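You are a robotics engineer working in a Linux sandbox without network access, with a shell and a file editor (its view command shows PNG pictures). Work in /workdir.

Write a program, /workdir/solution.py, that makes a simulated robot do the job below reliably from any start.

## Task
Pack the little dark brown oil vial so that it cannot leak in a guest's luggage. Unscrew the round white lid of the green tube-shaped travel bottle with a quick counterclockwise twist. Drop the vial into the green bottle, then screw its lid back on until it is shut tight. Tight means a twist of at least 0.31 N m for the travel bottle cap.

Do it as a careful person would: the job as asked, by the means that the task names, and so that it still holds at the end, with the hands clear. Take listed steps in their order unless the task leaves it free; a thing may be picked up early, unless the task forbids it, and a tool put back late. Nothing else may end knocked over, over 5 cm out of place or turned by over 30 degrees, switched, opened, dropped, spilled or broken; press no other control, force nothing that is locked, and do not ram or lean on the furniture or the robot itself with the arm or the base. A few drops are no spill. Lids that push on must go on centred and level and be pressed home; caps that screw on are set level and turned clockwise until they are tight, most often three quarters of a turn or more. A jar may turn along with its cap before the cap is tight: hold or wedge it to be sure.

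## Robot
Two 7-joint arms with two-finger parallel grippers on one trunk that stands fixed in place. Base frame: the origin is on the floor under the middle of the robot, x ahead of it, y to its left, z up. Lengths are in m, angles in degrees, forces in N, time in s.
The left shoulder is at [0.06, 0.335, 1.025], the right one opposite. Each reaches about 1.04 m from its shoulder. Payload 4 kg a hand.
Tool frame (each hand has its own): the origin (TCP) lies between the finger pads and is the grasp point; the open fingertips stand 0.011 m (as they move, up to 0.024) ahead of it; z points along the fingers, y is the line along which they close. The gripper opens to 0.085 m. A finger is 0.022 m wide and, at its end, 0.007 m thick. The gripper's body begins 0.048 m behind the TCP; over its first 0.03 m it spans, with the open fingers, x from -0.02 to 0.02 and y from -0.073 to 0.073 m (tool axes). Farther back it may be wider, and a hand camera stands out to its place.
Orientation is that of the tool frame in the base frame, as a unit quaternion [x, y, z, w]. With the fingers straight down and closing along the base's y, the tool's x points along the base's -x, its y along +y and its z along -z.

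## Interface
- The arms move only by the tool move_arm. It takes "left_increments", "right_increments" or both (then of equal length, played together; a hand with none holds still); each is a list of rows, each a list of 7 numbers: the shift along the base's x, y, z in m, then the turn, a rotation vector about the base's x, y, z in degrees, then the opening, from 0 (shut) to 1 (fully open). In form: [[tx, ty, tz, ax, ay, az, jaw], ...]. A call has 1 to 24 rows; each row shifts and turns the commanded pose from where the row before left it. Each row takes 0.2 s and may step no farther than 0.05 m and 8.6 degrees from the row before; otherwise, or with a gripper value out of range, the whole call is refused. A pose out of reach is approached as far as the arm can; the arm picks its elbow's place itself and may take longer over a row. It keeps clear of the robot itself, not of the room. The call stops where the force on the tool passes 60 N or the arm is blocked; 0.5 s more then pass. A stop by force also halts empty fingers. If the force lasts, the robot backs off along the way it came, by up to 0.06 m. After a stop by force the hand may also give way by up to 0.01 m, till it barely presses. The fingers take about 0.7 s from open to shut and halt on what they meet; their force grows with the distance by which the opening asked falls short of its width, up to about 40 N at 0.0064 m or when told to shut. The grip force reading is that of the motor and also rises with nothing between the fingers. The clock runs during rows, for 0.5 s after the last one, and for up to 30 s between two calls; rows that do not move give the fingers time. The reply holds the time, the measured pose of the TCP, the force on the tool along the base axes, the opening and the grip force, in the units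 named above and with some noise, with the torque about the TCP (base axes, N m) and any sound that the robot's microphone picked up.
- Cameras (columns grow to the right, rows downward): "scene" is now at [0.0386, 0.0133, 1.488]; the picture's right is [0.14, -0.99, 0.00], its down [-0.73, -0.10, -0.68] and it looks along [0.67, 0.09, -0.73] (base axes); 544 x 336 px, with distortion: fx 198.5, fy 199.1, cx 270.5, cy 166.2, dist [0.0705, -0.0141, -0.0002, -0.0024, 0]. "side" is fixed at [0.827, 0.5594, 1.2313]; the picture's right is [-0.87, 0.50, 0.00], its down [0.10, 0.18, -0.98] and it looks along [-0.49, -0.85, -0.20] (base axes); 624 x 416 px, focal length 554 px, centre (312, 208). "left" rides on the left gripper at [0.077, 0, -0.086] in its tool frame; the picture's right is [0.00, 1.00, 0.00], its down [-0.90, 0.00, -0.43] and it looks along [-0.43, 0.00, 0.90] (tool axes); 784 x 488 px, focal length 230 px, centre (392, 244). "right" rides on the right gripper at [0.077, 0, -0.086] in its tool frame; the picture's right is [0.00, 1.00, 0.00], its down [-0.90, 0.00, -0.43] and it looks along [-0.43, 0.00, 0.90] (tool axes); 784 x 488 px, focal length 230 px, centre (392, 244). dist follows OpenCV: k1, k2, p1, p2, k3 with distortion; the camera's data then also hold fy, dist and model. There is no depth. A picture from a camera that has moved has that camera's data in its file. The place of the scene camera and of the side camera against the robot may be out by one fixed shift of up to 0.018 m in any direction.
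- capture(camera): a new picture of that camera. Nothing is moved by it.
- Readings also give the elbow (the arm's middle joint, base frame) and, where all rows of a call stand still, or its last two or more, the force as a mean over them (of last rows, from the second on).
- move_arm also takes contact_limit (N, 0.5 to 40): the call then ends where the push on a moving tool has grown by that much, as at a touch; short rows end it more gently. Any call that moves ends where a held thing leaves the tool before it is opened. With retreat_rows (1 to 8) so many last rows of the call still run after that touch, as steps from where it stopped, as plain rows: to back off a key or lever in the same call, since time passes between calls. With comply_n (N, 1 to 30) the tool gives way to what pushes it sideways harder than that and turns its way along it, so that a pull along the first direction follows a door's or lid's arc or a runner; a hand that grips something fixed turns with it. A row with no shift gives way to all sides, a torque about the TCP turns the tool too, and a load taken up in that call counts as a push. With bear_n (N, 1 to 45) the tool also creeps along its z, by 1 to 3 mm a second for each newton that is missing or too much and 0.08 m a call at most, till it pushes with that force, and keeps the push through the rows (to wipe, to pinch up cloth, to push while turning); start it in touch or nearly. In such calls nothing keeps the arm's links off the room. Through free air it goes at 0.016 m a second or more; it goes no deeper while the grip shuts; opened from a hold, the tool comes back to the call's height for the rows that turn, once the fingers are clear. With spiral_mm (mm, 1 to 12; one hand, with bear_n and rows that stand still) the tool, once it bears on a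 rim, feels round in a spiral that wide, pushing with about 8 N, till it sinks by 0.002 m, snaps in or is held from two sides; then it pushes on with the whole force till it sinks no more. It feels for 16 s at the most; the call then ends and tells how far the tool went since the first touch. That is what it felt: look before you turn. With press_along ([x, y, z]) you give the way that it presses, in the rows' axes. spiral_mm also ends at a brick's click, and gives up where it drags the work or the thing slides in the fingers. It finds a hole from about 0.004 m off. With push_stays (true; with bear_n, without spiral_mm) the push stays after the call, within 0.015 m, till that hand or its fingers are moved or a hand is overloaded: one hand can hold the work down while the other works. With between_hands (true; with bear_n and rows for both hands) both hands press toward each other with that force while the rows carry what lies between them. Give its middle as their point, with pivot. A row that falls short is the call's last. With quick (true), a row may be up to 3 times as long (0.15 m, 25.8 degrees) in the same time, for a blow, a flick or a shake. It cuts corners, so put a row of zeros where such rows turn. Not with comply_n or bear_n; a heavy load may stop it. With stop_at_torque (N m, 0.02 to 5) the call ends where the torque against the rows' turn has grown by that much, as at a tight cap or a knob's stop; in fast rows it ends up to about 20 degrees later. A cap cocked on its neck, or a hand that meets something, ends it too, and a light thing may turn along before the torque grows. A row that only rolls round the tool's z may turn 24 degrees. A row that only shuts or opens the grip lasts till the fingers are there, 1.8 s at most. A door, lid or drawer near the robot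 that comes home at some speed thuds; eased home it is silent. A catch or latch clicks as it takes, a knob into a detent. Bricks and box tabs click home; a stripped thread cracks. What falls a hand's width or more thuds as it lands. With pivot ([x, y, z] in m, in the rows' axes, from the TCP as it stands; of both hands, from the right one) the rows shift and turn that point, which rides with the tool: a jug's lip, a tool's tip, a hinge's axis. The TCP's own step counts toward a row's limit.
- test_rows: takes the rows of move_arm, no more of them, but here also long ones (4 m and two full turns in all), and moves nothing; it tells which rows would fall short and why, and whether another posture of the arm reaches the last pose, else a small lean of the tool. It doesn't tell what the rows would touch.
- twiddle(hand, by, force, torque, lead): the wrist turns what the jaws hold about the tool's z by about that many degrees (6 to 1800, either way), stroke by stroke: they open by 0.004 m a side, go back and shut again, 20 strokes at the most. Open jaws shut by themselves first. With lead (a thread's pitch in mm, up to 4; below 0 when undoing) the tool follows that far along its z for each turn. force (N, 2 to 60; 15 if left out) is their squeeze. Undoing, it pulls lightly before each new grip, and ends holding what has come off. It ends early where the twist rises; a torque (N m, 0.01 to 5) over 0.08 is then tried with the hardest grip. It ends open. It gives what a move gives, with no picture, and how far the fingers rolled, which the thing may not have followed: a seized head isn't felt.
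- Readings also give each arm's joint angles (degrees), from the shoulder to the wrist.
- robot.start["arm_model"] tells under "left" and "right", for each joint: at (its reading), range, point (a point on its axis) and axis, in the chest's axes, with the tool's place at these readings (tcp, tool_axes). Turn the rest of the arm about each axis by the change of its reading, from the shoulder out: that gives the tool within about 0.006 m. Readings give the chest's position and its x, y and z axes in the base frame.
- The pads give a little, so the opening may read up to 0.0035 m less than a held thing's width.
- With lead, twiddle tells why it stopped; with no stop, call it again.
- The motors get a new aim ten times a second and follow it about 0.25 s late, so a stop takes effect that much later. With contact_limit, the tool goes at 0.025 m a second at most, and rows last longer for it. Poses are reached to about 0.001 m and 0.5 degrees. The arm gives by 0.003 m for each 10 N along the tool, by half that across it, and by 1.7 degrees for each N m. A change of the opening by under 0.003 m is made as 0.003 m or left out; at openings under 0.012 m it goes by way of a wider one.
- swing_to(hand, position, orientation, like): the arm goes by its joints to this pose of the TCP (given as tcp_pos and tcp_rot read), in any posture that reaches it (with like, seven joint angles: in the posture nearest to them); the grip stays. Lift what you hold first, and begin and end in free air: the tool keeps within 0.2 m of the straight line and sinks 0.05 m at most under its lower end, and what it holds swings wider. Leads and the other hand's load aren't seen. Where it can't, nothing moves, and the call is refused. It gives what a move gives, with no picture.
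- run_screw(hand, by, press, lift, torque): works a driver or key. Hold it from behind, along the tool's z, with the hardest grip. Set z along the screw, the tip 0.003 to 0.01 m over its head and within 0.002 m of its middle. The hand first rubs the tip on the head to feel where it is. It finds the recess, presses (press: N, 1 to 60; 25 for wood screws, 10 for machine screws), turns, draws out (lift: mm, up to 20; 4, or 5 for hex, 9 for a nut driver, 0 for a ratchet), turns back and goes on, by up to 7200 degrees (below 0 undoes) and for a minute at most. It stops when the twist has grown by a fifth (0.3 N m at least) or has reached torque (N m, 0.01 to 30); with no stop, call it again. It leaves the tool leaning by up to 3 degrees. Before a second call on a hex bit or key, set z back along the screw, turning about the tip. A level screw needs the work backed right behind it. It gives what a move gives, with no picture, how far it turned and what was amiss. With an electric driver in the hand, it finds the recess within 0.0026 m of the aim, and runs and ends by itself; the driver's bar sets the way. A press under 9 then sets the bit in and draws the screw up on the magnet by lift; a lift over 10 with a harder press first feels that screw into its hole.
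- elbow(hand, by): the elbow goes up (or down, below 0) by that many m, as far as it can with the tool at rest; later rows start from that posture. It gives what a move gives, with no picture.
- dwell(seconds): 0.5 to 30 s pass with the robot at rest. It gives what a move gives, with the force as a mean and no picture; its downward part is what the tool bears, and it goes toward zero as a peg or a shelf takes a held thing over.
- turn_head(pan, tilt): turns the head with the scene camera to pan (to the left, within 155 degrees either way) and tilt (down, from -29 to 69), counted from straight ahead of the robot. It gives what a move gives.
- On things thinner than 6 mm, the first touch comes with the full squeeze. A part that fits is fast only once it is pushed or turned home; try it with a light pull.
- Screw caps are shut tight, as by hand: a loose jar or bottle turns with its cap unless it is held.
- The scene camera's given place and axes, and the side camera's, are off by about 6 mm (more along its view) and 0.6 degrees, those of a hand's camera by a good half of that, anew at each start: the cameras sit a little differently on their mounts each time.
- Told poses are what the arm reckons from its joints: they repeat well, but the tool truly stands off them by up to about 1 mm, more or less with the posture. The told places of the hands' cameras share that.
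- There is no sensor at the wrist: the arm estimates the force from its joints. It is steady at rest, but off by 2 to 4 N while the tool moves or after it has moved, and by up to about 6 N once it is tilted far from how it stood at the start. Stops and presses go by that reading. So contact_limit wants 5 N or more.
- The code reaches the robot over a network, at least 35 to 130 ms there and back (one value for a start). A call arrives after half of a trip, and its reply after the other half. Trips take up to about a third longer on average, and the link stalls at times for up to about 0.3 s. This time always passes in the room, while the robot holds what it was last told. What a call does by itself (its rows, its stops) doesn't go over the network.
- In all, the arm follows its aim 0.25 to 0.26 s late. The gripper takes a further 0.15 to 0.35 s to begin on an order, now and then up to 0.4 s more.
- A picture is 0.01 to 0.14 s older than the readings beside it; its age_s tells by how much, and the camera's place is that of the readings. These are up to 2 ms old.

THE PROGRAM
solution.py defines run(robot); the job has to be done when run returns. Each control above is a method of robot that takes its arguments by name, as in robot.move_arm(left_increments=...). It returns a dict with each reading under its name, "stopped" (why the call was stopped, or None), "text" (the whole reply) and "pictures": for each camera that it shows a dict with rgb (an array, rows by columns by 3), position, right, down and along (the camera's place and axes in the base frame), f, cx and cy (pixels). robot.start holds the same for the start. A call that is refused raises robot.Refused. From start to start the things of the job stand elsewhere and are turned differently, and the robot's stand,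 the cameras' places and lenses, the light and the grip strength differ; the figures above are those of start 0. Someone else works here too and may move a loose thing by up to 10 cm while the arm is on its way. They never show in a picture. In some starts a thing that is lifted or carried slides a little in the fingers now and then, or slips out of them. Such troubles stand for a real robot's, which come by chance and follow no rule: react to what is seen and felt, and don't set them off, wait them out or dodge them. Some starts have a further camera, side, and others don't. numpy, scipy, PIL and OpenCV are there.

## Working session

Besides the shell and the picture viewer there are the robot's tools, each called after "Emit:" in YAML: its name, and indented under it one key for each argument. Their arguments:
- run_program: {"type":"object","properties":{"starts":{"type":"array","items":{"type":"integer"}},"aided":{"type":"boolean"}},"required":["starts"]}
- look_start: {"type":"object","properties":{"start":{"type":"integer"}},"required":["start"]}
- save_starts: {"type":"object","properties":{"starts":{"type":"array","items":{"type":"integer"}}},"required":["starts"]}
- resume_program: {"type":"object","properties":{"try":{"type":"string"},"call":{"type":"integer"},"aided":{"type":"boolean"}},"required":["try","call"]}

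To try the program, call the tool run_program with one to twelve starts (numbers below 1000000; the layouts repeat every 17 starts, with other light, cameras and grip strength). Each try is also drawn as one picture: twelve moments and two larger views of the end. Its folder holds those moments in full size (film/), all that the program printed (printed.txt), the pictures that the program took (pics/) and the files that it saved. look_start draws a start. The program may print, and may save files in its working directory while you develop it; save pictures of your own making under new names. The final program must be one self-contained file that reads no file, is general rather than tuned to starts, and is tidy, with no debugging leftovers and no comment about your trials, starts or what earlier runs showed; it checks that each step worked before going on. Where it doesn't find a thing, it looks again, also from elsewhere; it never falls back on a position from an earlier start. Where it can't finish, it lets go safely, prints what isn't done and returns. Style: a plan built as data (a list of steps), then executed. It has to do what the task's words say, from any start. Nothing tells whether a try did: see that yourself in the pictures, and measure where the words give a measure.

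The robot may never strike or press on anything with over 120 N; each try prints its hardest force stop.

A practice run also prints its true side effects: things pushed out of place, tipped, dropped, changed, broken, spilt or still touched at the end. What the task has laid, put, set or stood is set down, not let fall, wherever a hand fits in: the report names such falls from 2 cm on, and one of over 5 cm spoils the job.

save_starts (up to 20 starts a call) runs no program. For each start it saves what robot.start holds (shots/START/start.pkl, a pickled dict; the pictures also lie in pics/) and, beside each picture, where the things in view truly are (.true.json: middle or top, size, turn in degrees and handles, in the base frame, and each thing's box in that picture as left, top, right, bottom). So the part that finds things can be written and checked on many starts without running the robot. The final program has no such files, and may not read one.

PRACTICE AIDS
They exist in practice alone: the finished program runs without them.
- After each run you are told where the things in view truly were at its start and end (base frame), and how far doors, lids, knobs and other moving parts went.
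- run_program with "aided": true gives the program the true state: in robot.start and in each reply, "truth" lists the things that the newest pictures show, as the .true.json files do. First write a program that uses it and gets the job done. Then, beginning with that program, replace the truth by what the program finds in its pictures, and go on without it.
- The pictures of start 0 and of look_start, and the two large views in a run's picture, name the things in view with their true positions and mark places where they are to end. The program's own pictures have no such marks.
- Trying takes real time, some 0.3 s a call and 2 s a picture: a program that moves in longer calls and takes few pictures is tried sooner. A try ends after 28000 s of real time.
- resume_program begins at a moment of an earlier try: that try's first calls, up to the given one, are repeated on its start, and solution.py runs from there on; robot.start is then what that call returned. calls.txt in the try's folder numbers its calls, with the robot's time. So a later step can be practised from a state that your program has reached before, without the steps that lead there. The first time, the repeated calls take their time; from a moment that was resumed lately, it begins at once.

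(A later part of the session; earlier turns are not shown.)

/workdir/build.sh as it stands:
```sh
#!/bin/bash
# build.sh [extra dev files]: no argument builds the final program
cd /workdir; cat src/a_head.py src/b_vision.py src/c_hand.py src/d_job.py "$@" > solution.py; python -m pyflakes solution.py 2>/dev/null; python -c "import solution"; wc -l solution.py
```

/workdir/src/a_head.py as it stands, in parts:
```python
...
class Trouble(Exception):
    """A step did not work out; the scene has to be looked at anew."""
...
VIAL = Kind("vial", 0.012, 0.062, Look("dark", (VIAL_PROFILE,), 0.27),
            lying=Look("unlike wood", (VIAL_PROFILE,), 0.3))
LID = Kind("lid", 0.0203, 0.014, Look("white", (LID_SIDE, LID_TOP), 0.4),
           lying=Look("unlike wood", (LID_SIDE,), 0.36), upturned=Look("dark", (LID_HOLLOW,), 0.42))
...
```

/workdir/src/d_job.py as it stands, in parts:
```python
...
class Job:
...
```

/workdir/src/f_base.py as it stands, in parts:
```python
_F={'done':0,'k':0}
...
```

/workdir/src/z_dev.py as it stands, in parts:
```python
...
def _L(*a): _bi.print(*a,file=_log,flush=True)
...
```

```bash
cd /workdir && cat src/a_head.py src/b_vision.py
```

```text
"""Pack the oil vial into the green travel bottle and screw the lid on tight.

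The left hand holds the bottle by its side, the right hand handles lid and vial from above.
Things are found by fitting their outlines to the pictures of the two hand cameras.
Lengths are in m, angles in degrees, places in the base frame.
"""
from copy import copy
from dataclasses import dataclass, field, replace
from itertools import product
from typing import Callable

import cv2
import numpy as np
from scipy.ndimage import binary_opening, map_coordinates
from scipy.spatial import cKDTree
from scipy.spatial.transform import Rotation
from scipy.stats import theilslopes

UP = np.array([0.0, 0.0, 1.0])


class Trouble(Exception):
    """A step did not work out; the scene has to be looked at anew."""


def expect(condition, trouble):
    if not condition:
        raise Trouble(trouble)


# ---------------------------------------------------------------- geometry

def norm(vectors):
    return np.linalg.norm(vectors, axis=-1)


def unit(vectors):
    return vectors / (norm(vectors)[..., None] + 1e-12)


def apart(a, b):
    """Distance as seen from above."""
    return norm(np.asarray(a)[..., :2] - np.asarray(b)[..., :2])


def heading(azimuth):
    return np.array([np.cos(np.radians(azimuth)), np.sin(np.radians(azimuth)), 0.0])


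def bearing(vector):
    return float(np.degrees(np.arctan2(vector[1], vector[0])))


def nearest_angle(angle, to):
    return to + (angle - to + 180) % 360 - 180


def at_height(point, z):
    return np.array([point[0], point[1], z])


def between(start, end, count):
    """Evenly spaced points from start to end, or to each of many ends."""
    return np.linspace(np.broadcast_to(start, np.shape(end)), end, count)


@dataclass(frozen=True)
class Pose:
    """A hand with its fingers toward azimuth, dipped by tilt and closing level.

    point is where the spot hold of the tool frame lies; it may also be many points at once.
    """
    point: np.ndarray
    azimuth: float
    tilt: float
    hold: np.ndarray = field(default_factory=lambda: np.zeros(3))

    @property
    def axes(self):
        level, dip = heading(self.azimuth), np.radians(self.tilt)
        x, z = level * np.sin(dip) + UP * np.cos(dip), level * np.cos(dip) - UP * np.sin(dip)
        return np.column_stack([x, np.cross(z, x), z])

    @property
    def tcp(self):
        return self.point - self.axes @ self.hold

    def at(self, point):
        return replace(self, point=point)

    def raised(self, by):
        return self.at(self.point + by * UP)

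    def to_height(self, z):
        return self.at(at_height(self.point, z))

    def toward(self, goal, share):
        ends = (self.point, goal.point), (self.azimuth, goal.azimuth), (self.tilt, goal.tilt)
        return Pose(*(start + share * (end - start) for start, end in ends), goal.hold)

    def backed(self, by):
        return self.at(self.point - by * self.axes[:, 2])


def finger_reach(opening):
    """How far the fingertips stand ahead of the TCP."""
    return float(np.interp(opening, [0, 0.02, 0.04, 0.06, 0.085], [0.0245, 0.024, 0.022, 0.0185, 0.011]))


# ---------------------------------------------------------------- things

@dataclass(frozen=True)
class Look:
    """How a round thing shows in pictures: in which layer, with which outlines, and how clearly at least.

    A shape is a profile of (height over the middle, radius) pairs, turned about the axis.
    """
    layer: str
    shapes: tuple
    least_score: float


@dataclass(frozen=True)
class Kind:
    name: str
    radius: float
    height: float
    upright: Look
    lying: Look = None
    upturned: Look = None

    def look(self, axis):
        return (self.upturned if axis[2] < -0.5 else self.lying if axis[2] < 0.5 else None) or self.upright


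LID_SIDE = ((-0.007, 0.02), (0.007, 0.02))
LID_TOP = ((0.007, 0.02), (0.007, 0.02))
LID_HOLLOW = ((-0.007, 0.0168), (-0.007, 0.0168))
VIAL_PROFILE = ((-0.032, 0.012), (0.01, 0.012), (0.016, 0.009), (0.03, 0.009))
BOTTLE_CORE = ((-0.044, 0.017), (0.0485, 0.017))
BOTTLE_UNDER_LID = ((-0.046, 0.018), (0.0385, 0.018))

BOTTLE = Kind("bottle", 0.021, 0.097, Look("green", (BOTTLE_CORE,), 0.23),
              lying=Look("green", (BOTTLE_UNDER_LID,), 0.23))
VIAL = Kind("vial", 0.012, 0.062, Look("dark", (VIAL_PROFILE,), 0.27),
            lying=Look("unlike wood", (VIAL_PROFILE,), 0.3))
LID = Kind("lid", 0.0203, 0.014, Look("white", (LID_SIDE, LID_TOP), 0.4),
           lying=Look("unlike wood", (LID_SIDE,), 0.36), upturned=Look("dark", (LID_HOLLOW,), 0.42))

LID_OVER_MIDDLE = 0.0455  # from the bottle's middle to that of its shut lid
VIAL_UNDER_MIDDLE = 0.0135  # from the bottle's middle to that of the vial inside


@dataclass(frozen=True)
class Thing:
    kind: Kind
    centre: np.ndarray
    axis: np.ndarray
    score: float = 1.0

    @property
    def seen(self):
        return self.score >= self.kind.look(self.axis).least_score

    @property
    def lying(self):
        return abs(self.axis[2]) < 0.5

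    @property
    def half_height(self):
        return self.kind.radius if self.lying else self.kind.height / 2

    def surface(self, spacing=0.01):
        across = unit(np.cross(self.axis, [0.3, 0.5, 0.8]))
        turns = np.linspace(0, 2 * np.pi, 3 + int(6 * self.kind.radius / spacing), endpoint=False)
        spokes = Rotation.from_rotvec(np.outer(turns, self.axis)).apply(across)
        half = self.axis * self.kind.height / 2
        spine = between(self.centre - half, self.centre + half, 2 + int(self.kind.height / spacing))
        return np.vstack([spine, *(spine + spoke * self.kind.radius for spoke in spokes)])


# ---------------------------------------------------------------- vision

# Edges of a finger pad's dark face: start, end and a step outward (tool axes, y from the face).
PAD_EDGES = [((0.009, 0.002, 0.011), (0.009, 0.006, 0.011), (0, 0, 0.001)),
             ((0.007, 0.0005, 0.011), (-0.008, 0.0005, 0.011), (0, -0.001, 0)),
             ((-0.011, 0.0005, 0.006), (-0.011, 0.0005, -0.019), (0, -0.001, 0)),
             ((0.011, 0.0015, 0.006), (0.011, 0.0015, -0.019), (0, 0.001, 0))]

LEVEL = np.diag([0.004, 0.004, 0.0])
FREE = np.diag([0.004, 0.004, 0.003])
COCKED = np.array([12.0, 12.0, 0.0])


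class View:
    """A hand camera's picture, split into layers in which one unit is a clear edge."""

    def __init__(self, picture, tcp, axes, opening, mount_error):
        self.tcp, self.axes, self.opening = tcp, axes, opening
        self.eye = np.array(picture["position"]) + axes @ mount_error
        self.camera = np.array([picture["right"], picture["down"], picture["along"]])
        self.focal, self.middle = picture["f"], np.array([picture["cx"], picture["cy"]])
        self.rgb = cv2.GaussianBlur(picture["rgb"].astype(np.float32), (0, 0), 0.7)
        red, green, blue = np.moveaxis(self.rgb, -1, 0)
        tint = 24 * (green - np.maximum(0.7 * red + 0.3 * blue, blue)) / (green + 30)
        self.layers = {"green": 1.5 * np.maximum(tint - 0.3, 0),
                       "white": (blue - 0.25 * red) / 25,
                       "dark": -(red + green) / 90,
                       "unlike wood": (blue - 0.7 * green - 0.3 * red) / 16}
        self.hidden = self.hand_mask()

    def project(self, points):
        local = (points - self.eye) @ self.camera.T
        return self.middle + self.focal * local[..., :2] / np.maximum(local[..., 2:], 1e-3)

    def hand_mask(self):
        """Pixels that show the camera's own gripper."""
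        mask = np.zeros(self.rgb.shape[:2], np.uint8)
        inner = self.opening / 2
        tip = finger_reach(self.opening)
        boxes = [((-0.02, 0.02), (-0.05, 0.05), (-0.09, -0.05))]
        for side in (-1, 1):
            boxes += [((-0.011, 0.011), (side * inner, side * (inner + 0.011)), (tip - 0.04, tip)),
                      ((-0.014, 0.02), (side * inner, side * (inner + 0.04)), (-0.075, tip - 0.037))]
        for box in boxes:
            corners = self.project(self.tcp + np.array(list(product(*box))) @ self.axes.T)
            cv2.fillConvexPoly(mask, cv2.convexHull(corners.round().astype(np.int32)), 1)
        return mask

    def sample(self, image, pixels, outside=np.nan):
        return map_coordinates(image, [pixels[..., 1], pixels[..., 0]], order=1, cval=outside)

    def shows(self, points):
        return self.sample(self.hidden, self.project(points), outside=1) == 0

    def edge(self, layer, pixels, outward):
        """How clearly the layer falls off across these pixels, from -1 to 1; 0 outside the picture."""
        image = self.layers[layer]
        step = self.sample(image, pixels - outward) - self.sample(image, pixels + outward)
        return np.nan_to_num(step / (np.abs(step) + 1))

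    def outline(self, shape, centres, axes):
        """Pixels round the silhouettes of a shape in many poses: (pose, point, 2)."""
        (low, low_radius), (high, high_radius) = shape[0], shape[-1]
        to_eye = self.eye - centres
        above = np.sum(to_eye * axes, axis=1, keepdims=True)
        across = to_eye - above * axes
        flank = np.arccos(np.minimum(low_radius / (norm(across)[:, None] + 1e-9), 1))
        arc = np.linspace(0, 1, 11)
        rungs = np.linspace(low, high, 2 + int((high - low) / 0.008))[1:-1]
        widths = np.interp(rungs, *zip(*shape))
        round_top, round_bottom = 2 * np.pi * (above > high), 2 * np.pi * (above < low)
        angle = np.hstack([flank + arc * (round_top - 2 * flank), -flank + 0 * rungs,
                           -flank + arc * (2 * flank - round_bottom), flank + 0 * rungs])
        height = np.r_[high + 0 * arc, rungs[::-1], low + 0 * arc, rungs][:, None]
        radius = np.r_[high_radius + 0 * arc, widths[::-1], low_radius + 0 * arc, widths][:, None]
        front = unit(across)[:, None]
        spoke = np.cos(angle)[..., None] * front + np.sin(angle)[..., None] * np.cross(axes[:, None], front)
        return self.project(centres[:, None] + height * axes[:, None] + radius * spoke)

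    def without(self, things, margin):
        """The same view with the pixels of these things disregarded."""
        view = copy(self)
        view.hidden = self.hidden.copy()
        for thing in things:
            half, radius = thing.kind.height / 2 + margin, thing.kind.radius + margin
            pixels = self.outline(((-half, radius), (half, radius)), thing.centre[None], thing.axis[None])[0]
            cv2.fillConvexPoly(view.hidden, cv2.convexHull(np.clip(pixels, -5000, 5000).astype(np.int32)), 1)
        return view

    def match(self, kind, centres, axes, slack):
        """How well the picture shows the kind's outline in these poses, to within slack (m)."""
        gap = np.maximum(1.2, self.focal * slack / norm(centres - self.eye))[:, None, None]
        look, total, length = kind.look(axes[0]), 0, 0
        for shape in look.shapes:
            pixels = self.outline(shape, centres, axes)
            chord = np.roll(pixels, -1, axis=1) - np.roll(pixels, 1, axis=1)
            outward = unit(chord[..., ::-1] * [1, -1])
            outward *= np.sign(np.sum(outward * (pixels - pixels.mean(1, keepdims=True)), axis=(1, 2), keepdims=True))
            in_sight = self.sample(self.hidden, pixels - gap * outward, outside=1) == 0
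            total = total + np.sum(self.edge(look.layer, pixels, gap * outward) * in_sight * norm(chord), axis=1)
            length = length + np.sum(norm(chord), axis=1)
        return total / length

    def stands_out(self, kind, centres, axis):
        """A quick, rough sign of the kind at these places: how much they differ from what is round them."""
        layer, spokes = self.layers[kind.look(axis).layer], np.array([heading(a) for a in range(0, 360, 60)])
        inner, outer = (self.sample(layer, self.project(centres[:, None] + radius * spokes)).mean(axis=1)
                        for radius in (0.6 * kind.radius, kind.radius + 0.015))
        return np.nan_to_num(inner - outer)

    def bare_top(self, on_top):
        """Mask of the pixels that show the bare counter, of whose top these points are a sample."""
        red, green, blue = np.moveaxis(self.rgb, -1, 0)
        warmth, hue = (red - blue) / (red + 1), (green - blue) / np.maximum(red - blue, 1)
        pixels = self.project(on_top[self.shows(on_top)])
        usual_green, usual_warmth, usual_hue = (np.median(self.sample(image, pixels)) for image in (green, warmth, hue))
        bare = ((green > 0.68 * usual_green) & (warmth > 0.35 * usual_warmth)
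                & (hue > min(usual_hue, 0.6) - 0.2) & (hue < 1.1))
        return cv2.erode((bare & (self.hidden == 0)).astype(np.uint8), np.ones((3, 3)))


def by_score(sighting):
    return sighting.score


def best_two(scores):
    return np.sort(scores, axis=0)[-2:].mean(axis=0)


def match(kind, views, centres, axes, slack):
    """Outline score in the two views that agree best."""
    return best_two([view.match(kind, centres, axes, slack) for view in views])


def maximise(score, spread, rounds=10):
    """Cross-entropy search about zero; score(samples, scale) rates many samples at once."""
    random = np.random.default_rng(0)
    best = np.zeros(len(spread))
    for scale in 0.65 ** np.arange(rounds):
        samples = best + random.normal(size=(150, len(spread))) * spread * scale
        best = samples[np.argsort(score(samples, scale))[-6:]].mean(axis=0)
    return best


def fit(kind, views, centre, axis=UP, shifts=LEVEL, turn=0 * UP):
    """Refine a pose by about the three shifts given, and by about these turns round x, y and z."""
    def poses(samples):
        return centre + samples[:, :3] @ shifts, Rotation.from_rotvec(samples[:, 3:] * turn, degrees=True).apply(axis)

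    def score(samples, scale):
        return match(kind, views, *poses(samples), min(np.abs(shifts).max() * scale, 0.005))

    centres, axes = poses(maximise(score, np.ones(6))[None])
    return Thing(kind, centres[0], axes[0], float(match(kind, views, centres, axes, 0.002)[0]))


def search(kind, views, places, axes=(UP,), earlier=()):
    """The best sighting of a thing whose middle is near one of these places and whose axis is near one of these.

    What earlier views showed there already is some look-alike, and is discounted.
    """
    def look_alike(centres, axis, slack):
        if not earlier:
            return np.zeros(len(centres))
        return 0.8 * np.maximum(match(kind, earlier, centres, np.tile(axis, (len(centres), 1)), slack), 0)

    places = places[np.argsort(best_two([view.stands_out(kind, places, axes[0]) for view in views]))[-1500:]]
    scores = np.array([match(kind, views, places, np.tile(axis, (len(places), 1)), 0.005)
                       - look_alike(places, axis, 0.005) for axis in axes])
    sightings = []
    for _ in range(3):
        turn, place = np.unravel_index(np.argmax(scores), scores.shape)
        found = fit(kind, views, places[place], axes[turn], turn=10 * UP)
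        sightings.append(replace(found, score=found.score - look_alike(found.centre[None], found.axis, 0.002)[0]))
        scores[:, apart(places, places[place]) < 0.02] = -1
    return max(sightings, key=by_score)


def mount_error(views):
    """How far the camera truly sits from its told place (tool axes), judged by the wide open finger pads."""
    def score(errors, scale):
        total = 0
        for view, side, (start, end, out) in product(views, (-1, 1), PAD_EDGES):
            points = (np.linspace(start, end, 8) + [0, view.opening / 2, 0]) * [1, side, 1]
            pixels, beside = (view.project(view.tcp + (points + shift - errors[:, None]) @ view.axes.T)
                              for shift in (0, np.multiply(out, [1, side, 1])))
            outward = unit((pixels[:, -1:] - pixels[:, :1])[..., ::-1] * [1, -1])
            outward *= np.sign(np.sum(outward * (beside - pixels), axis=(1, 2), keepdims=True))
            total = total + view.edge("dark", pixels, outward * max(1.2, 8 * scale)).mean(axis=1)
        return total

    return maximise(score, np.full(3, 0.004), rounds=12)


class Counter:
    """The counter top: its height, its front edge, and the clutter that stands on it."""

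    def __init__(self, views, top):
        self.views, self.top = views, top
        self.xs, self.ys = np.arange(0.3, 0.95, 0.005), np.arange(-0.65, 0.55, 0.005)
        self.cells = np.stack(np.meshgrid(self.xs, self.ys, 0.0, indexing="ij"), -1)[:, :, 0]
        middle = self.cells[apart(self.cells, (0.68, 0.0)) < 0.16] + top * UP
        self.bare = [view.bare_top(middle) for view in views]
        ahead = np.abs(self.ys) < 0.25
        step = np.cumsum(self.empty(self.cells[:, ahead] + top * UP), axis=0)
        step = step[20:] - 2 * step[10:-10] + step[:-20]
        self.slope, self.front = theilslopes(self.xs[10 + np.argmax(step, axis=0)], self.ys[ahead])[:2]
        self.clutter = None

    def empty(self, points):
        """Whether most of the views that have these points in sight see the bare top through them."""
        bare = sum(view.shows(points) * view.sample(mask, view.project(points), outside=0)
                   for view, mask in zip(self.views, self.bare))
        return 2 * bare >= sum(view.shows(points).astype(int) for view in self.views)

    def map_clutter(self, things):
        """Collect points all over whatever stands on the top besides these things."""
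        self.views = [view.without(things, 0.008) for view in self.views]
        levels = self.cells + (self.top + np.arange(0, 0.13, 0.01))[:, None, None, None] * UP
        filled = np.cumprod(~self.empty(levels), axis=0).astype(bool)
        feet = filled[0] & (self.inland(self.cells) > 0.02)
        for thing in things:
            feet &= apart(self.cells, thing.centre) > 0.045
        self.clutter = levels[filled & binary_opening(feet, np.ones((3, 3)))]

    def inland(self, points):
        """How far behind the front edge these points lie."""
        return points[..., 0] - self.front - self.slope * points[..., 1]

    def places(self, height, near=None):
        """Places at a height over the top: all of them, or those close to a point."""
        chosen = self.inland(self.cells) > -0.005 if near is None else apart(self.cells, near) < 0.03
        return self.cells[chosen] + (self.top + height) * UP

    def work_places(self, height):
        """Places to choose from for putting something down."""
        cells = self.cells[::2, ::4]
        return cells[(self.inland(cells) > 0.045) & (cells[..., 0] < 0.72) & (np.abs(cells[..., 1] + 0.17) < 0.33)] \
            + (self.top + height) * UP

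    def sightings(self, kind, views):
        """The best sighting of a thing in each of its postures; till the clutter is known, a lying one is doubted."""
        earlier, trust = ((), 0.55) if self.clutter is None else (self.views, 0.95)
        lying = search(kind, views, self.places(kind.radius), [heading(a) for a in range(0, 360, 20)], earlier)
        standing = [search(kind, views, self.places(kind.height / 2), [axis], earlier)
                    for axis in ((UP, -UP) if kind.upturned else (UP,))]
        return [*standing, replace(lying, score=trust * lying.score)]

    def find(self, kind, views):
        found = max(self.sightings(kind, views), key=by_score)
        if kind is LID and found.lying:
            ends = found.axis, -found.axis
            top = min(ends, key=lambda end: darkness(found.centre + end * LID.height / 2, end, views))
            found = replace(found, axis=top)
        return found

    def find_loose(self, kinds, views, bottle):
        """Find things beside the bottle, the clearest first, so that none is taken for another."""
        found = {}
        while len(found) < len(kinds):
            rest = [view.without([bottle, *found.values()], 0.004) for view in views]
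            clearest = max((self.find(kind, rest) for kind in kinds if kind not in found), key=by_score)
            found[clearest.kind] = clearest
        return found

    def find_bottle(self, views):
        """The bottle, and the sighting of a lid on it; it is taken to stand unless it clearly lies."""
        standing, lying = self.sightings(BOTTLE, views)
        lid = lid_of(standing, views)
        if lying.score < standing.score * (1.25 + lid.seen * lid.score):
            return standing, lid
        either_way = lying, fit(BOTTLE, views, lying.centre, -lying.axis)
        return max(((bottle, lid_of(bottle, views)) for bottle in either_way), key=lambda pair: pair[1].score)


def darkness(point, normal, views):
    """How dark a surface is in the view that faces it best."""
    view = max(views, key=lambda view: view.shows(point[None])[0] * unit(view.eye - point) @ normal)
    return view.sample(view.layers["dark"], view.project(point[None]), outside=0)[0]


def lid_of(bottle, views):
    return fit(LID, views, bottle.centre + bottle.axis * (LID_OVER_MIDDLE + 0.002), bottle.axis, FREE)


def loose_lid_of(bottle, views):
    """A lid that has fallen back on the neck, where it may lie cocked."""
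    return fit(LID, views, bottle.centre + UP * (LID_OVER_MIDDLE + 0.006), UP, FREE, COCKED)


def vial_inside(bottle, views):
    return fit(VIAL, views, bottle.centre - bottle.axis * VIAL_UNDER_MIDDLE, bottle.axis, 0.7 * LEVEL)
```

```bash
cd /workdir && cat src/z_dev.py src/f_base.py src/f7.py src/f8.py; cat ed.py; cat sl.py
```

```text
# ================================================================ development only
import pickle as _pk, builtins as _bi, traceback as _tb
_log=open('log.txt','w'); _DATA=[]; _T={}; _S={'step':'','n':0}
def _L(*a): _bi.print(*a,file=_log,flush=True)
def _r(v,k=1000): return np.round(np.asarray(v)*k,1).tolist()
def _truth(o):
    for t in o.get('truth') or []:
        n=t['name']
        if 'vial' in n: _T['vial']=t
        elif n.startswith('travel') and (t['yaw']!=90 or t['tilt']>3): _T['lid' if 'cap' in n else 'bottle']=t
class _Spy:
    def __init__(s,r): s.r=r; s.start=r.start; s.Refused=r.Refused
    def __getattr__(s,name):
        def call(**k):
            _S['n']+=1
            for h in ('left','right'):
                if name=='move_arm' and h+'_increments' in k: k=_hook(s.r,h,k)
            o=getattr(s.r,name)(**k); _truth(o)
            if name=='move_arm':
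                h='left' if 'left_increments' in k else 'right'; rows=np.array(k[h+'_increments']); opt={a:b for a,b in k.items() if 'increments' not in a}
                ex=[l[:110] for l in o['text'].split('\n') if ('reach' in l or 'sound' in l) and not o['stopped']]
                _L(f"  {_S['n']} t{o['t']:.0f} {h[0]} n{len(rows)} j{rows[-1,6]:.2f}",opt or '',_r(o[h+'_tcp_pos']),'F',o[h+'_ft_force'],'Tz',o[h+'_ft_torque'][2],'w',_r(o[h+'_opening']),'j7',o[h+'_joint angles'][6],(o['stopped'] or '')[:95],*ex)
            return o
        return call
def _hook(r,h,k): return k
_vi=View.__init__
def _vi2(s,picture,*a): s.picture=picture; _vi(s,picture,*a)
View.__init__=_vi2
_look=Hand.look
def _look2(self):
    v=_look(self); _DATA.append(dict(n=_S['n'],tag=_S['step'],cam=self.name,pic=v.picture,err=self.mount_error,W=dict(_T),now={k:x for k,x in self.readings.items() if k not in('pictures','text','truth','arm_model')})); return v
Hand.look=_look2
def _desc(t):
    s=f"{t.kind.name} {_r(t.centre)} ax{np.round(t.axis,1).tolist() if t.axis[2]<0.9 else ''} s{t.score:.2f}"
    if t.kind.name in _T: s+=f" err{_r(t.centre-_T[t.kind.name]['centre'])} tilt{_T[t.kind.name]['tilt']}"
    return s
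def _wrap(cls,name,show):
    f=getattr(cls,name)
    def g(self,*a,**k):
        try: o=f(self,*a,**k)
        except Trouble as e: _L(f' ! {name}: {e}'); raise
        _L(f' * {name} [pic {len(_DATA)-1}]',show(self,o)); return o
    setattr(cls,name,g)
_wrap(Job,'locate',lambda j,o:f"missing={o and o.name} lid_on={j.lid_on} vial_in={j.vial_in} "+' | '.join(_desc(t) for t in (j.bottle,*j.loose.values()) if t))
_wrap(Job,'sight_bottle',lambda j,o:_desc(j.bottle))
for _n in ('sight','sight_lid'): _wrap(Job,_n,lambda j,o:_desc(o))
for _n in ('plan_hold','plan_grasp'): _wrap(Job,_n,lambda j,o:f"{_r(o.point)} az{o.azimuth:.0f} t{o.tilt}")
_wrap(Job,'plan_place',lambda j,o:_r(o)); _wrap(Job,'lid_rise',lambda j,o:_r(o)); _wrap(Job,'adopt_height',lambda j,o:_r(j.counter.top))
_wrap(Job,'tighten',lambda j,o:f"screwed {j.screwed:.0f} "+str({k:(t['centre'],t['yaw'],t['tilt']) for k,t in _T.items()}))
def _step(s):
    def act(job):
        _S['step']=s.name; _S['job']=job; _L('==',s.name)
        try: s.act(job)
        except Trouble as e: _L(' !! TROUBLE',e); raise
    return replace(s,act=act)
PLAN=[_step(s) for s in PLAN]
_run=run
def run(robot):
    try: _run(_Spy(robot))
    except Exception: _L(_tb.format_exc()); raise
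    finally: _pk.dump(_DATA,open('data.pkl','wb'))

_F={'done':0,'k':0}
def _drop(k,h,width,frm=0.3):
    rows=[list(r) for r in k[h+'_increments']]; i=int(len(rows)*frm)
    rows=(rows+[[0]*7]*6)[:max(len(rows),i+8)]
    for r in rows[i:i+4]: r[6]=(width+0.012)/0.085
    _L('   #### FAULT'); _F['done']+=1
    return {**k,h+'_increments':rows}
def _level(k,h):
    r=np.array(k[h+'_increments']); return norm(r[:,:2].sum(0))>0.03
def _hook(r,h,k):
    j=_S.get('job'); st=_S['step']
    if '_v' not in _F: _F['_v']=int(abs(r.start['right_tcp_pos'][0]+r.start['left_tcp_pos'][1])*1e4)%12
    v=_F['_v']
    if h=='right' and j.right.load and k.get('contact_limit')==10 and st.startswith('unscrew') and _F['done']<2:
        _F['done']+=1; v+=5*_F['done']; d=0.002+0.001*(v%4); a=v*1.7; _L('   #### FAULT',v,d)
        r.move_arm(right_increments=[[0,0,0.005,0,0,0,0]]*2+[[0]*7]+[[float(d*np.cos(a)),float(d*np.sin(a)),0,0,0,0,0]]+[[0]*7]*2+[[0]*6+[0.62]]*5+[[0,0,0.004,0,0,0,0.62]]*3)
        return {'right_increments':[[0]*7]*5}
    return k
def _stop(job):
    job.take_lid_on_bottle(-ROLL_RANGE); print('mount', _r(job.left.mount_error), _r(job.right.mount_error), 'top', _r(job.counter.top))
    job.right.release(LID_OPENING)
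PLAN=PLAN[:6]+[Step('stop',_stop,lambda j:True)]
_run2=run
def run(robot):
    for h in ('left','right'): _DATA.append(dict(n=0,tag='start',cam=h,pic=robot.start['pictures'][h],err=np.zeros(3),W={},now={k:x for k,x in robot.start.items() if k not in('pictures','text','truth','arm_model')}))
    _run2(robot)
def sub(p,a,b):
    p='src/'+p+'.py'; s=open(p).read(); assert s.count(a)==1,(p,a,s.count(a)); open(p,'w').write(s.replace(a,b))
import sys,re
for r in sys.argv[1:]:
    print('#####',r)
    for l in open(f'runs/{r}/log.txt'):
        l=l.rstrip()
        if l.startswith('== '): print('\n'+l[:14],end=' ')
        elif 'TROUBLE' in l or 'FAULT' in l: print('\n  ',l.strip(),end=' ')
        elif re.match(r' \* (locate|sight )',l):
            pic=re.search(r'pic (\d+)',l).group(1)
            if 'locate' in l and 'missing=None' not in l: print(f'[{pic}]',re.search(r'missing=\w+',l).group(0),end=' '); continue
            T=re.findall(r'(\w+) \[([^\]]*)\] ax(\[[^\]]*\])? s(\S+) err\[([^\]]*)\] tilt(\d+)',l)
            o=[]
            for k,c,ax,s,e,t in T:
                c=[round(float(x)) for x in c.split(',')[:2]]; e=[round(float(x)) for x in e.split(',')]
                o.append(f"{k[0]}{c if 'locate' in l else ''}{ax}{s[1:]}e{e[0]},{e[1]},{e[2]}t{t}".replace(' ','').replace('.0,',',').replace('.0]',']'))
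            print(f'[{pic}]',*o,end=' ')
        elif 'reach' in l: print('REACH'+l.split()[0],end=' ')
        elif 'plan_grasp' in l: print(l.split('] ')[-1],end=' ')
        elif 'lid_rise' in l: print('rise',l.split()[-1],end=' ')
        elif 'tighten' in l: print(l.split('] ')[1][:11],end=' ')
    print()
```

```bash
cd /workdir && cat > src/f9.py <<'EOF'
_loc=Job.locate
def _loc2(self,views):
    if _F['done']==1:
        _F['k']+=1
        if _F['k']<=4:
            _L('   #### FAULT blind'); return LID if _F['_v']%2 else VIAL
    return _loc(self,views)
Job.locate=_loc2
def _hook(r,h,k):
    j=_S.get('job'); st=_S['step']
    if '_v' not in _F: _F['_v']=int(abs(r.start['right_tcp_pos'][0]+r.start['left_tcp_pos'][1])*1e4)%12
    if h=='right' and st.startswith('drop') and _F['done']==0:
        _F['done']=1; _L('   #### FAULT'); raise Trouble('injected')
    return k
EOF
./build.sh src/z_dev.py src/f_base.py src/f9.py
```

```text
1326 solution.py
```

Emit:
run_program:
  starts: [3,9,14]
  aided: true

```text
start 3: the program ran to its end; ended at 294 s after 157 calls; force stops 0; side effects: none; picture: runs/042_start3/film.png
truly, at the start (base frame, m): travel bottle middle [0.56, -0.024, 0.908], turned 74.0 degrees; lavender oil vial middle [0.514, -0.182, 0.891], turned 9.0 degrees; travel bottle cap middle [0.56, -0.024, 0.953], turned 74.0 degrees; travel bottle cap middle [0.697, -0.02, 0.953], turned 90.0 degrees
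truly, at the end (base frame, m): travel bottle middle [0.562, -0.026, 0.908], turned 72.0 degrees; lavender oil vial middle [0.559, -0.024, 0.895], turned 8.0 degrees; alarm test key middle [0.645, 0.337, 0.896], slid to -0.0 (shut 0.0, open 0.003); smoke alarm middle [0.66, 0.35, 0.877], turned -100.0 degrees; travel bottle cap middle [0.562, -0.026, 0.953], turned 104.0 degrees; travel bottle cap middle [0.697, -0.09, 0.953], turned 90.0 degrees; travel bottle middle [0.697, -0.09, 0.908], turned 90.0 degrees; travel bottle cap middle [0.697, -0.02, 0.953], turned 90.0 degrees; plain soap round middle [0.83, -0.32, 0.869], turned 90.0 degrees; travel bottle middle [0.697, -0.02, 0.908], turned 90.0 degrees
truly, parts that move: alarm test key slides from 0 (shut) to 3 (open) mm: -0 at the start, -0 to -0 on the way, -0 at the end; spare cells drawer slides from 0 (shut) to 304 (open) mm: 0 at the start, 0 to 0 on the way, 0 at the end; shampoo refill pump slides from 0 (shut) to 16 (open) mm: -0 at the start, -0 to -0 on the way, -0 at the end; spare soaps drawer slides from 0 (shut) to 304 (open) mm: 0 at the start, 0 to 0 on the way, 0 at the end; conditioner refill pump slides from 0 (shut) to 16 (open) mm: -0 at the start, -0 to -0 on the way, -0 at the end
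Could not drop the vial in: injected.
Could not find bottle, lid and vial: the lid is nowhere to be seen.
Done: the vial is in the bottle and the lid is tight.

start 9: the program ran to its end; ended at 962 s after 375 calls; force stops 0; side effects: travel bottle tipped; travel bottle was pushed out of place; picture: runs/042_start9/film.png
truly, at the start (base frame, m): travel bottle middle [0.531, 0.127, 0.908], turned 60.0 degrees; lavender oil vial middle [0.505, -0.13, 0.891], turned -51.0 degrees; travel bottle cap middle [0.531, 0.127, 0.953], turned 60.0 degrees; alarm test key middle [0.595, 0.387, 0.896], slid to -0.0 (shut 0.0, open 0.003); smoke alarm middle [0.61, 0.4, 0.877], turned -100.0 degrees
truly, at the end (base frame, m): travel bottle middle [0.546, -0.028, 0.908], turned 166.0 degrees; lavender oil vial middle [0.599, -0.11, 0.891], turned -173.0 degrees; alarm test key middle [0.595, 0.387, 0.896], slid to -0.0 (shut 0.0, open 0.003); smoke alarm middle [0.61, 0.4, 0.877], turned -100.0 degrees; travel bottle cap middle [0.6, -0.244, 0.867], turned 22.0 degrees; plain soap round middle [0.78, -0.27, 0.869], turned 90.0 degrees; plain soap round middle [0.795, -0.21, 0.869], turned 90.0 degrees; card stand middle [0.819, -0.4, 0.871], turned 90.0 degrees; plain soap round middle [0.78, -0.15, 0.869], turned 90.0 degrees; light bulb middle [0.84, 0.33, 0.907], turned 90.0 degrees
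truly, parts that move: alarm test key slides from 0 (shut) to 3 (open) mm: -0 at the start, -0 to -0 on the way, -0 at the end; spare cells drawer slides from 0 (shut) to 304 (open) mm: 0 at the start, 0 to 0 on the way, 0 at the end; tap parts drawer slides from 0 (shut) to 304 (open) mm: 0 at the start, 0 to 0 on the way, 0 at the end; spare soaps drawer slides from 0 (shut) to 304 (open) mm: 0 at the start, 0 to 0 on the way, 0 at the end; cell test key slides from 0 (shut) to 3 (open) mm: -0 at the start, -0 to -0 on the way, -0 at the end; door keys drawer slides from 0 (shut) to 304 (open) mm: 0 at the start, 0 to 0 on the way, 0 at the end; soap press lever turns from 0 (shut) to 66 (open) degrees: -0 at the start, -0 to -0 on the way, -0 at the end
Could not calibrate the hand cameras: it found no way there; nothing moved.
Could not drop the vial in: injected.
Could not find bottle, lid and vial: the vial is nowhere to be seen.
Could not drop the vial in: the vial does not find the bottle's mouth.
Could not drop the vial in: the vial does not find the bottle's mouth.
Could not drop the vial in: the vial does not find the bottle's mouth.
Could not drop the vial in: the vial does not find the bottle's mouth.
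Could not drop the vial in: the vial does not find the bottle's mouth.
Not done: vial in the bottle, lid screwed back tight, final check.

start 14: the program ran to its end; ended at 322 s after 166 calls; force stops 0; side effects: none; picture: runs/042_start14/film.png
truly, at the start (base frame, m): travel bottle middle [0.704, 0.01, 0.908], turned -100.0 degrees; lavender oil vial middle [0.71, -0.245, 0.891], turned -76.0 degrees; travel bottle cap middle [0.704, 0.01, 0.953], turned -100.0 degrees
truly, at the end (base frame, m): travel bottle middle [0.705, 0.011, 0.908], turned -102.0 degrees; lavender oil vial middle [0.705, 0.012, 0.895], turned -141.0 degrees; alarm test key middle [0.645, 0.337, 0.896], slid to -0.0 (shut 0.0, open 0.003); smoke alarm middle [0.66, 0.35, 0.877], turned -100.0 degrees; plain soap round middle [0.83, -0.32, 0.869], turned 90.0 degrees; travel bottle cap middle [0.705, 0.011, 0.953], turned -102.0 degrees
truly, parts that move: alarm test key slides from 0 (shut) to 3 (open) mm: -0 at the start, -0 to -0 on the way, -0 at the end; spare cells drawer slides from 0 (shut) to 304 (open) mm: 0 at the start, 0 to 0 on the way, 0 at the end; spare soaps drawer slides from 0 (shut) to 304 (open) mm: 0 at the start, 0 to 0 on the way, 0 at the end; door keys drawer slides from 0 (shut) to 304 (open) mm: 0 at the start, 0 to 0 on the way, 0 at the end; cell test key slides from 0 (shut) to 3 (open) mm: -0 at the start, -0 to -0 on the way, -0 at the end; soap press lever turns from 0 (shut) to 66 (open) degrees: -0 at the start, -0 to -0 on the way, -0 at the end
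Could not drop the vial in: injected.
Could not find bottle, lid and vial: the vial is nowhere to be seen.
Done: the vial is in the bottle and the lid is tight.
```

```bash
cd /workdir && python sl.py 042_start9 | cut -c1-400 | head -60
```

```text
##### 042_start9

== calibrate t 
== calibrate t 
== find bottle [8] b[531,128].34e0,0,0t0 v[505,-130].54e0,0,0t0 
== hold the bo 
== unscrew the 
== lay the lid 
== drop the vi az175 t90 
   #### FAULT 
   !! TROUBLE injected 
== find bottle 
   #### FAULT blind 
   #### FAULT blind 
   #### FAULT blind 
   #### FAULT blind 
   !! TROUBLE the vial is nowhere to be seen 
== find bottle [24] b[644,-154][0.4,-0.9,0].59e4,-6,0t90 l[602,-243].57e2,1,0t0 v[500,-198][0,-1,0].48e0,-1,0t90 
== stand up wh az116 t90 [25] b[0.4,-0.9,0].59e1,-1,0t90 [26] b[0.4,-0.9,0].57e2,-4,0t90 [27] b[-0.3,1,0].56e-1,5,0t90 [28] b[-0.3,1,0].54e-2,6,0t90 az91 t90 [29] v[0,-1,0].47e1,2,0t90 [30] v[-0,-1,0].46e2,-1,0t90 [31] v[0.2,1,0].58e63,-134,0t90 [32] v[0.2,1,0].61e62,-135,0t90 [35] b[546,-28].53e0,0,-1t179 l[601,-244].57e1,0,0t0 v[563,-332].57e63,-135,19t90 
== hold the bo 
== drop the vi az150 t90 [38] v.57e1,-1,0t0 [39] v.60e1,-1,0t0 
   !! TROUBLE the vial does not find the bottle's mouth 
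== find bottle [42] b[546,-28].52e0,0,0t180 v[600,-107].60e0,1,0t0 l[601,-243].57e1,1,0t0 
== hold the bo 
== drop the vi az173 t90 [45] v.56e0,0,0t0 [46] v.60e1,0,0t0 
   !! TROUBLE the vial does not find the bottle's mouth 
== find bottle [49] b[546,-28].52e0,1,-1t180 v[600,-109].59e1,1,0t0 l[601,-244].56e1,0,0t0 
== hold the bo 
== drop the vi az173 t90 [52] v.57e1,1,0t0 [53] v.60e1,0,0t0 
   !! TROUBLE the vial does not find the bottle's mouth 
== find bottle [56] b[546,-28].51e-1,-1,0t180 v[599,-109].59e1,1,0t0 l[602,-244].55e2,0,0t0 
== hold the bo 
== drop the vi az173 t90 [59] v.56e0,0,0t0 [60] v.60e1,0,0t0 
   !! TROUBLE the vial does not find the bottle's mouth 
== find bottle [63] b[546,-28].52e-1,0,0t180 v[599,-108].61e1,1,0t0 l[601,-244].59e1,0,0t0 
== hold the bo 
== drop the vi az173 t90 [66] v.54e1,0,0t0 [67] v.60e1,0,0t0 
   !! TROUBLE the vial does not find the bottle's mouth 
```

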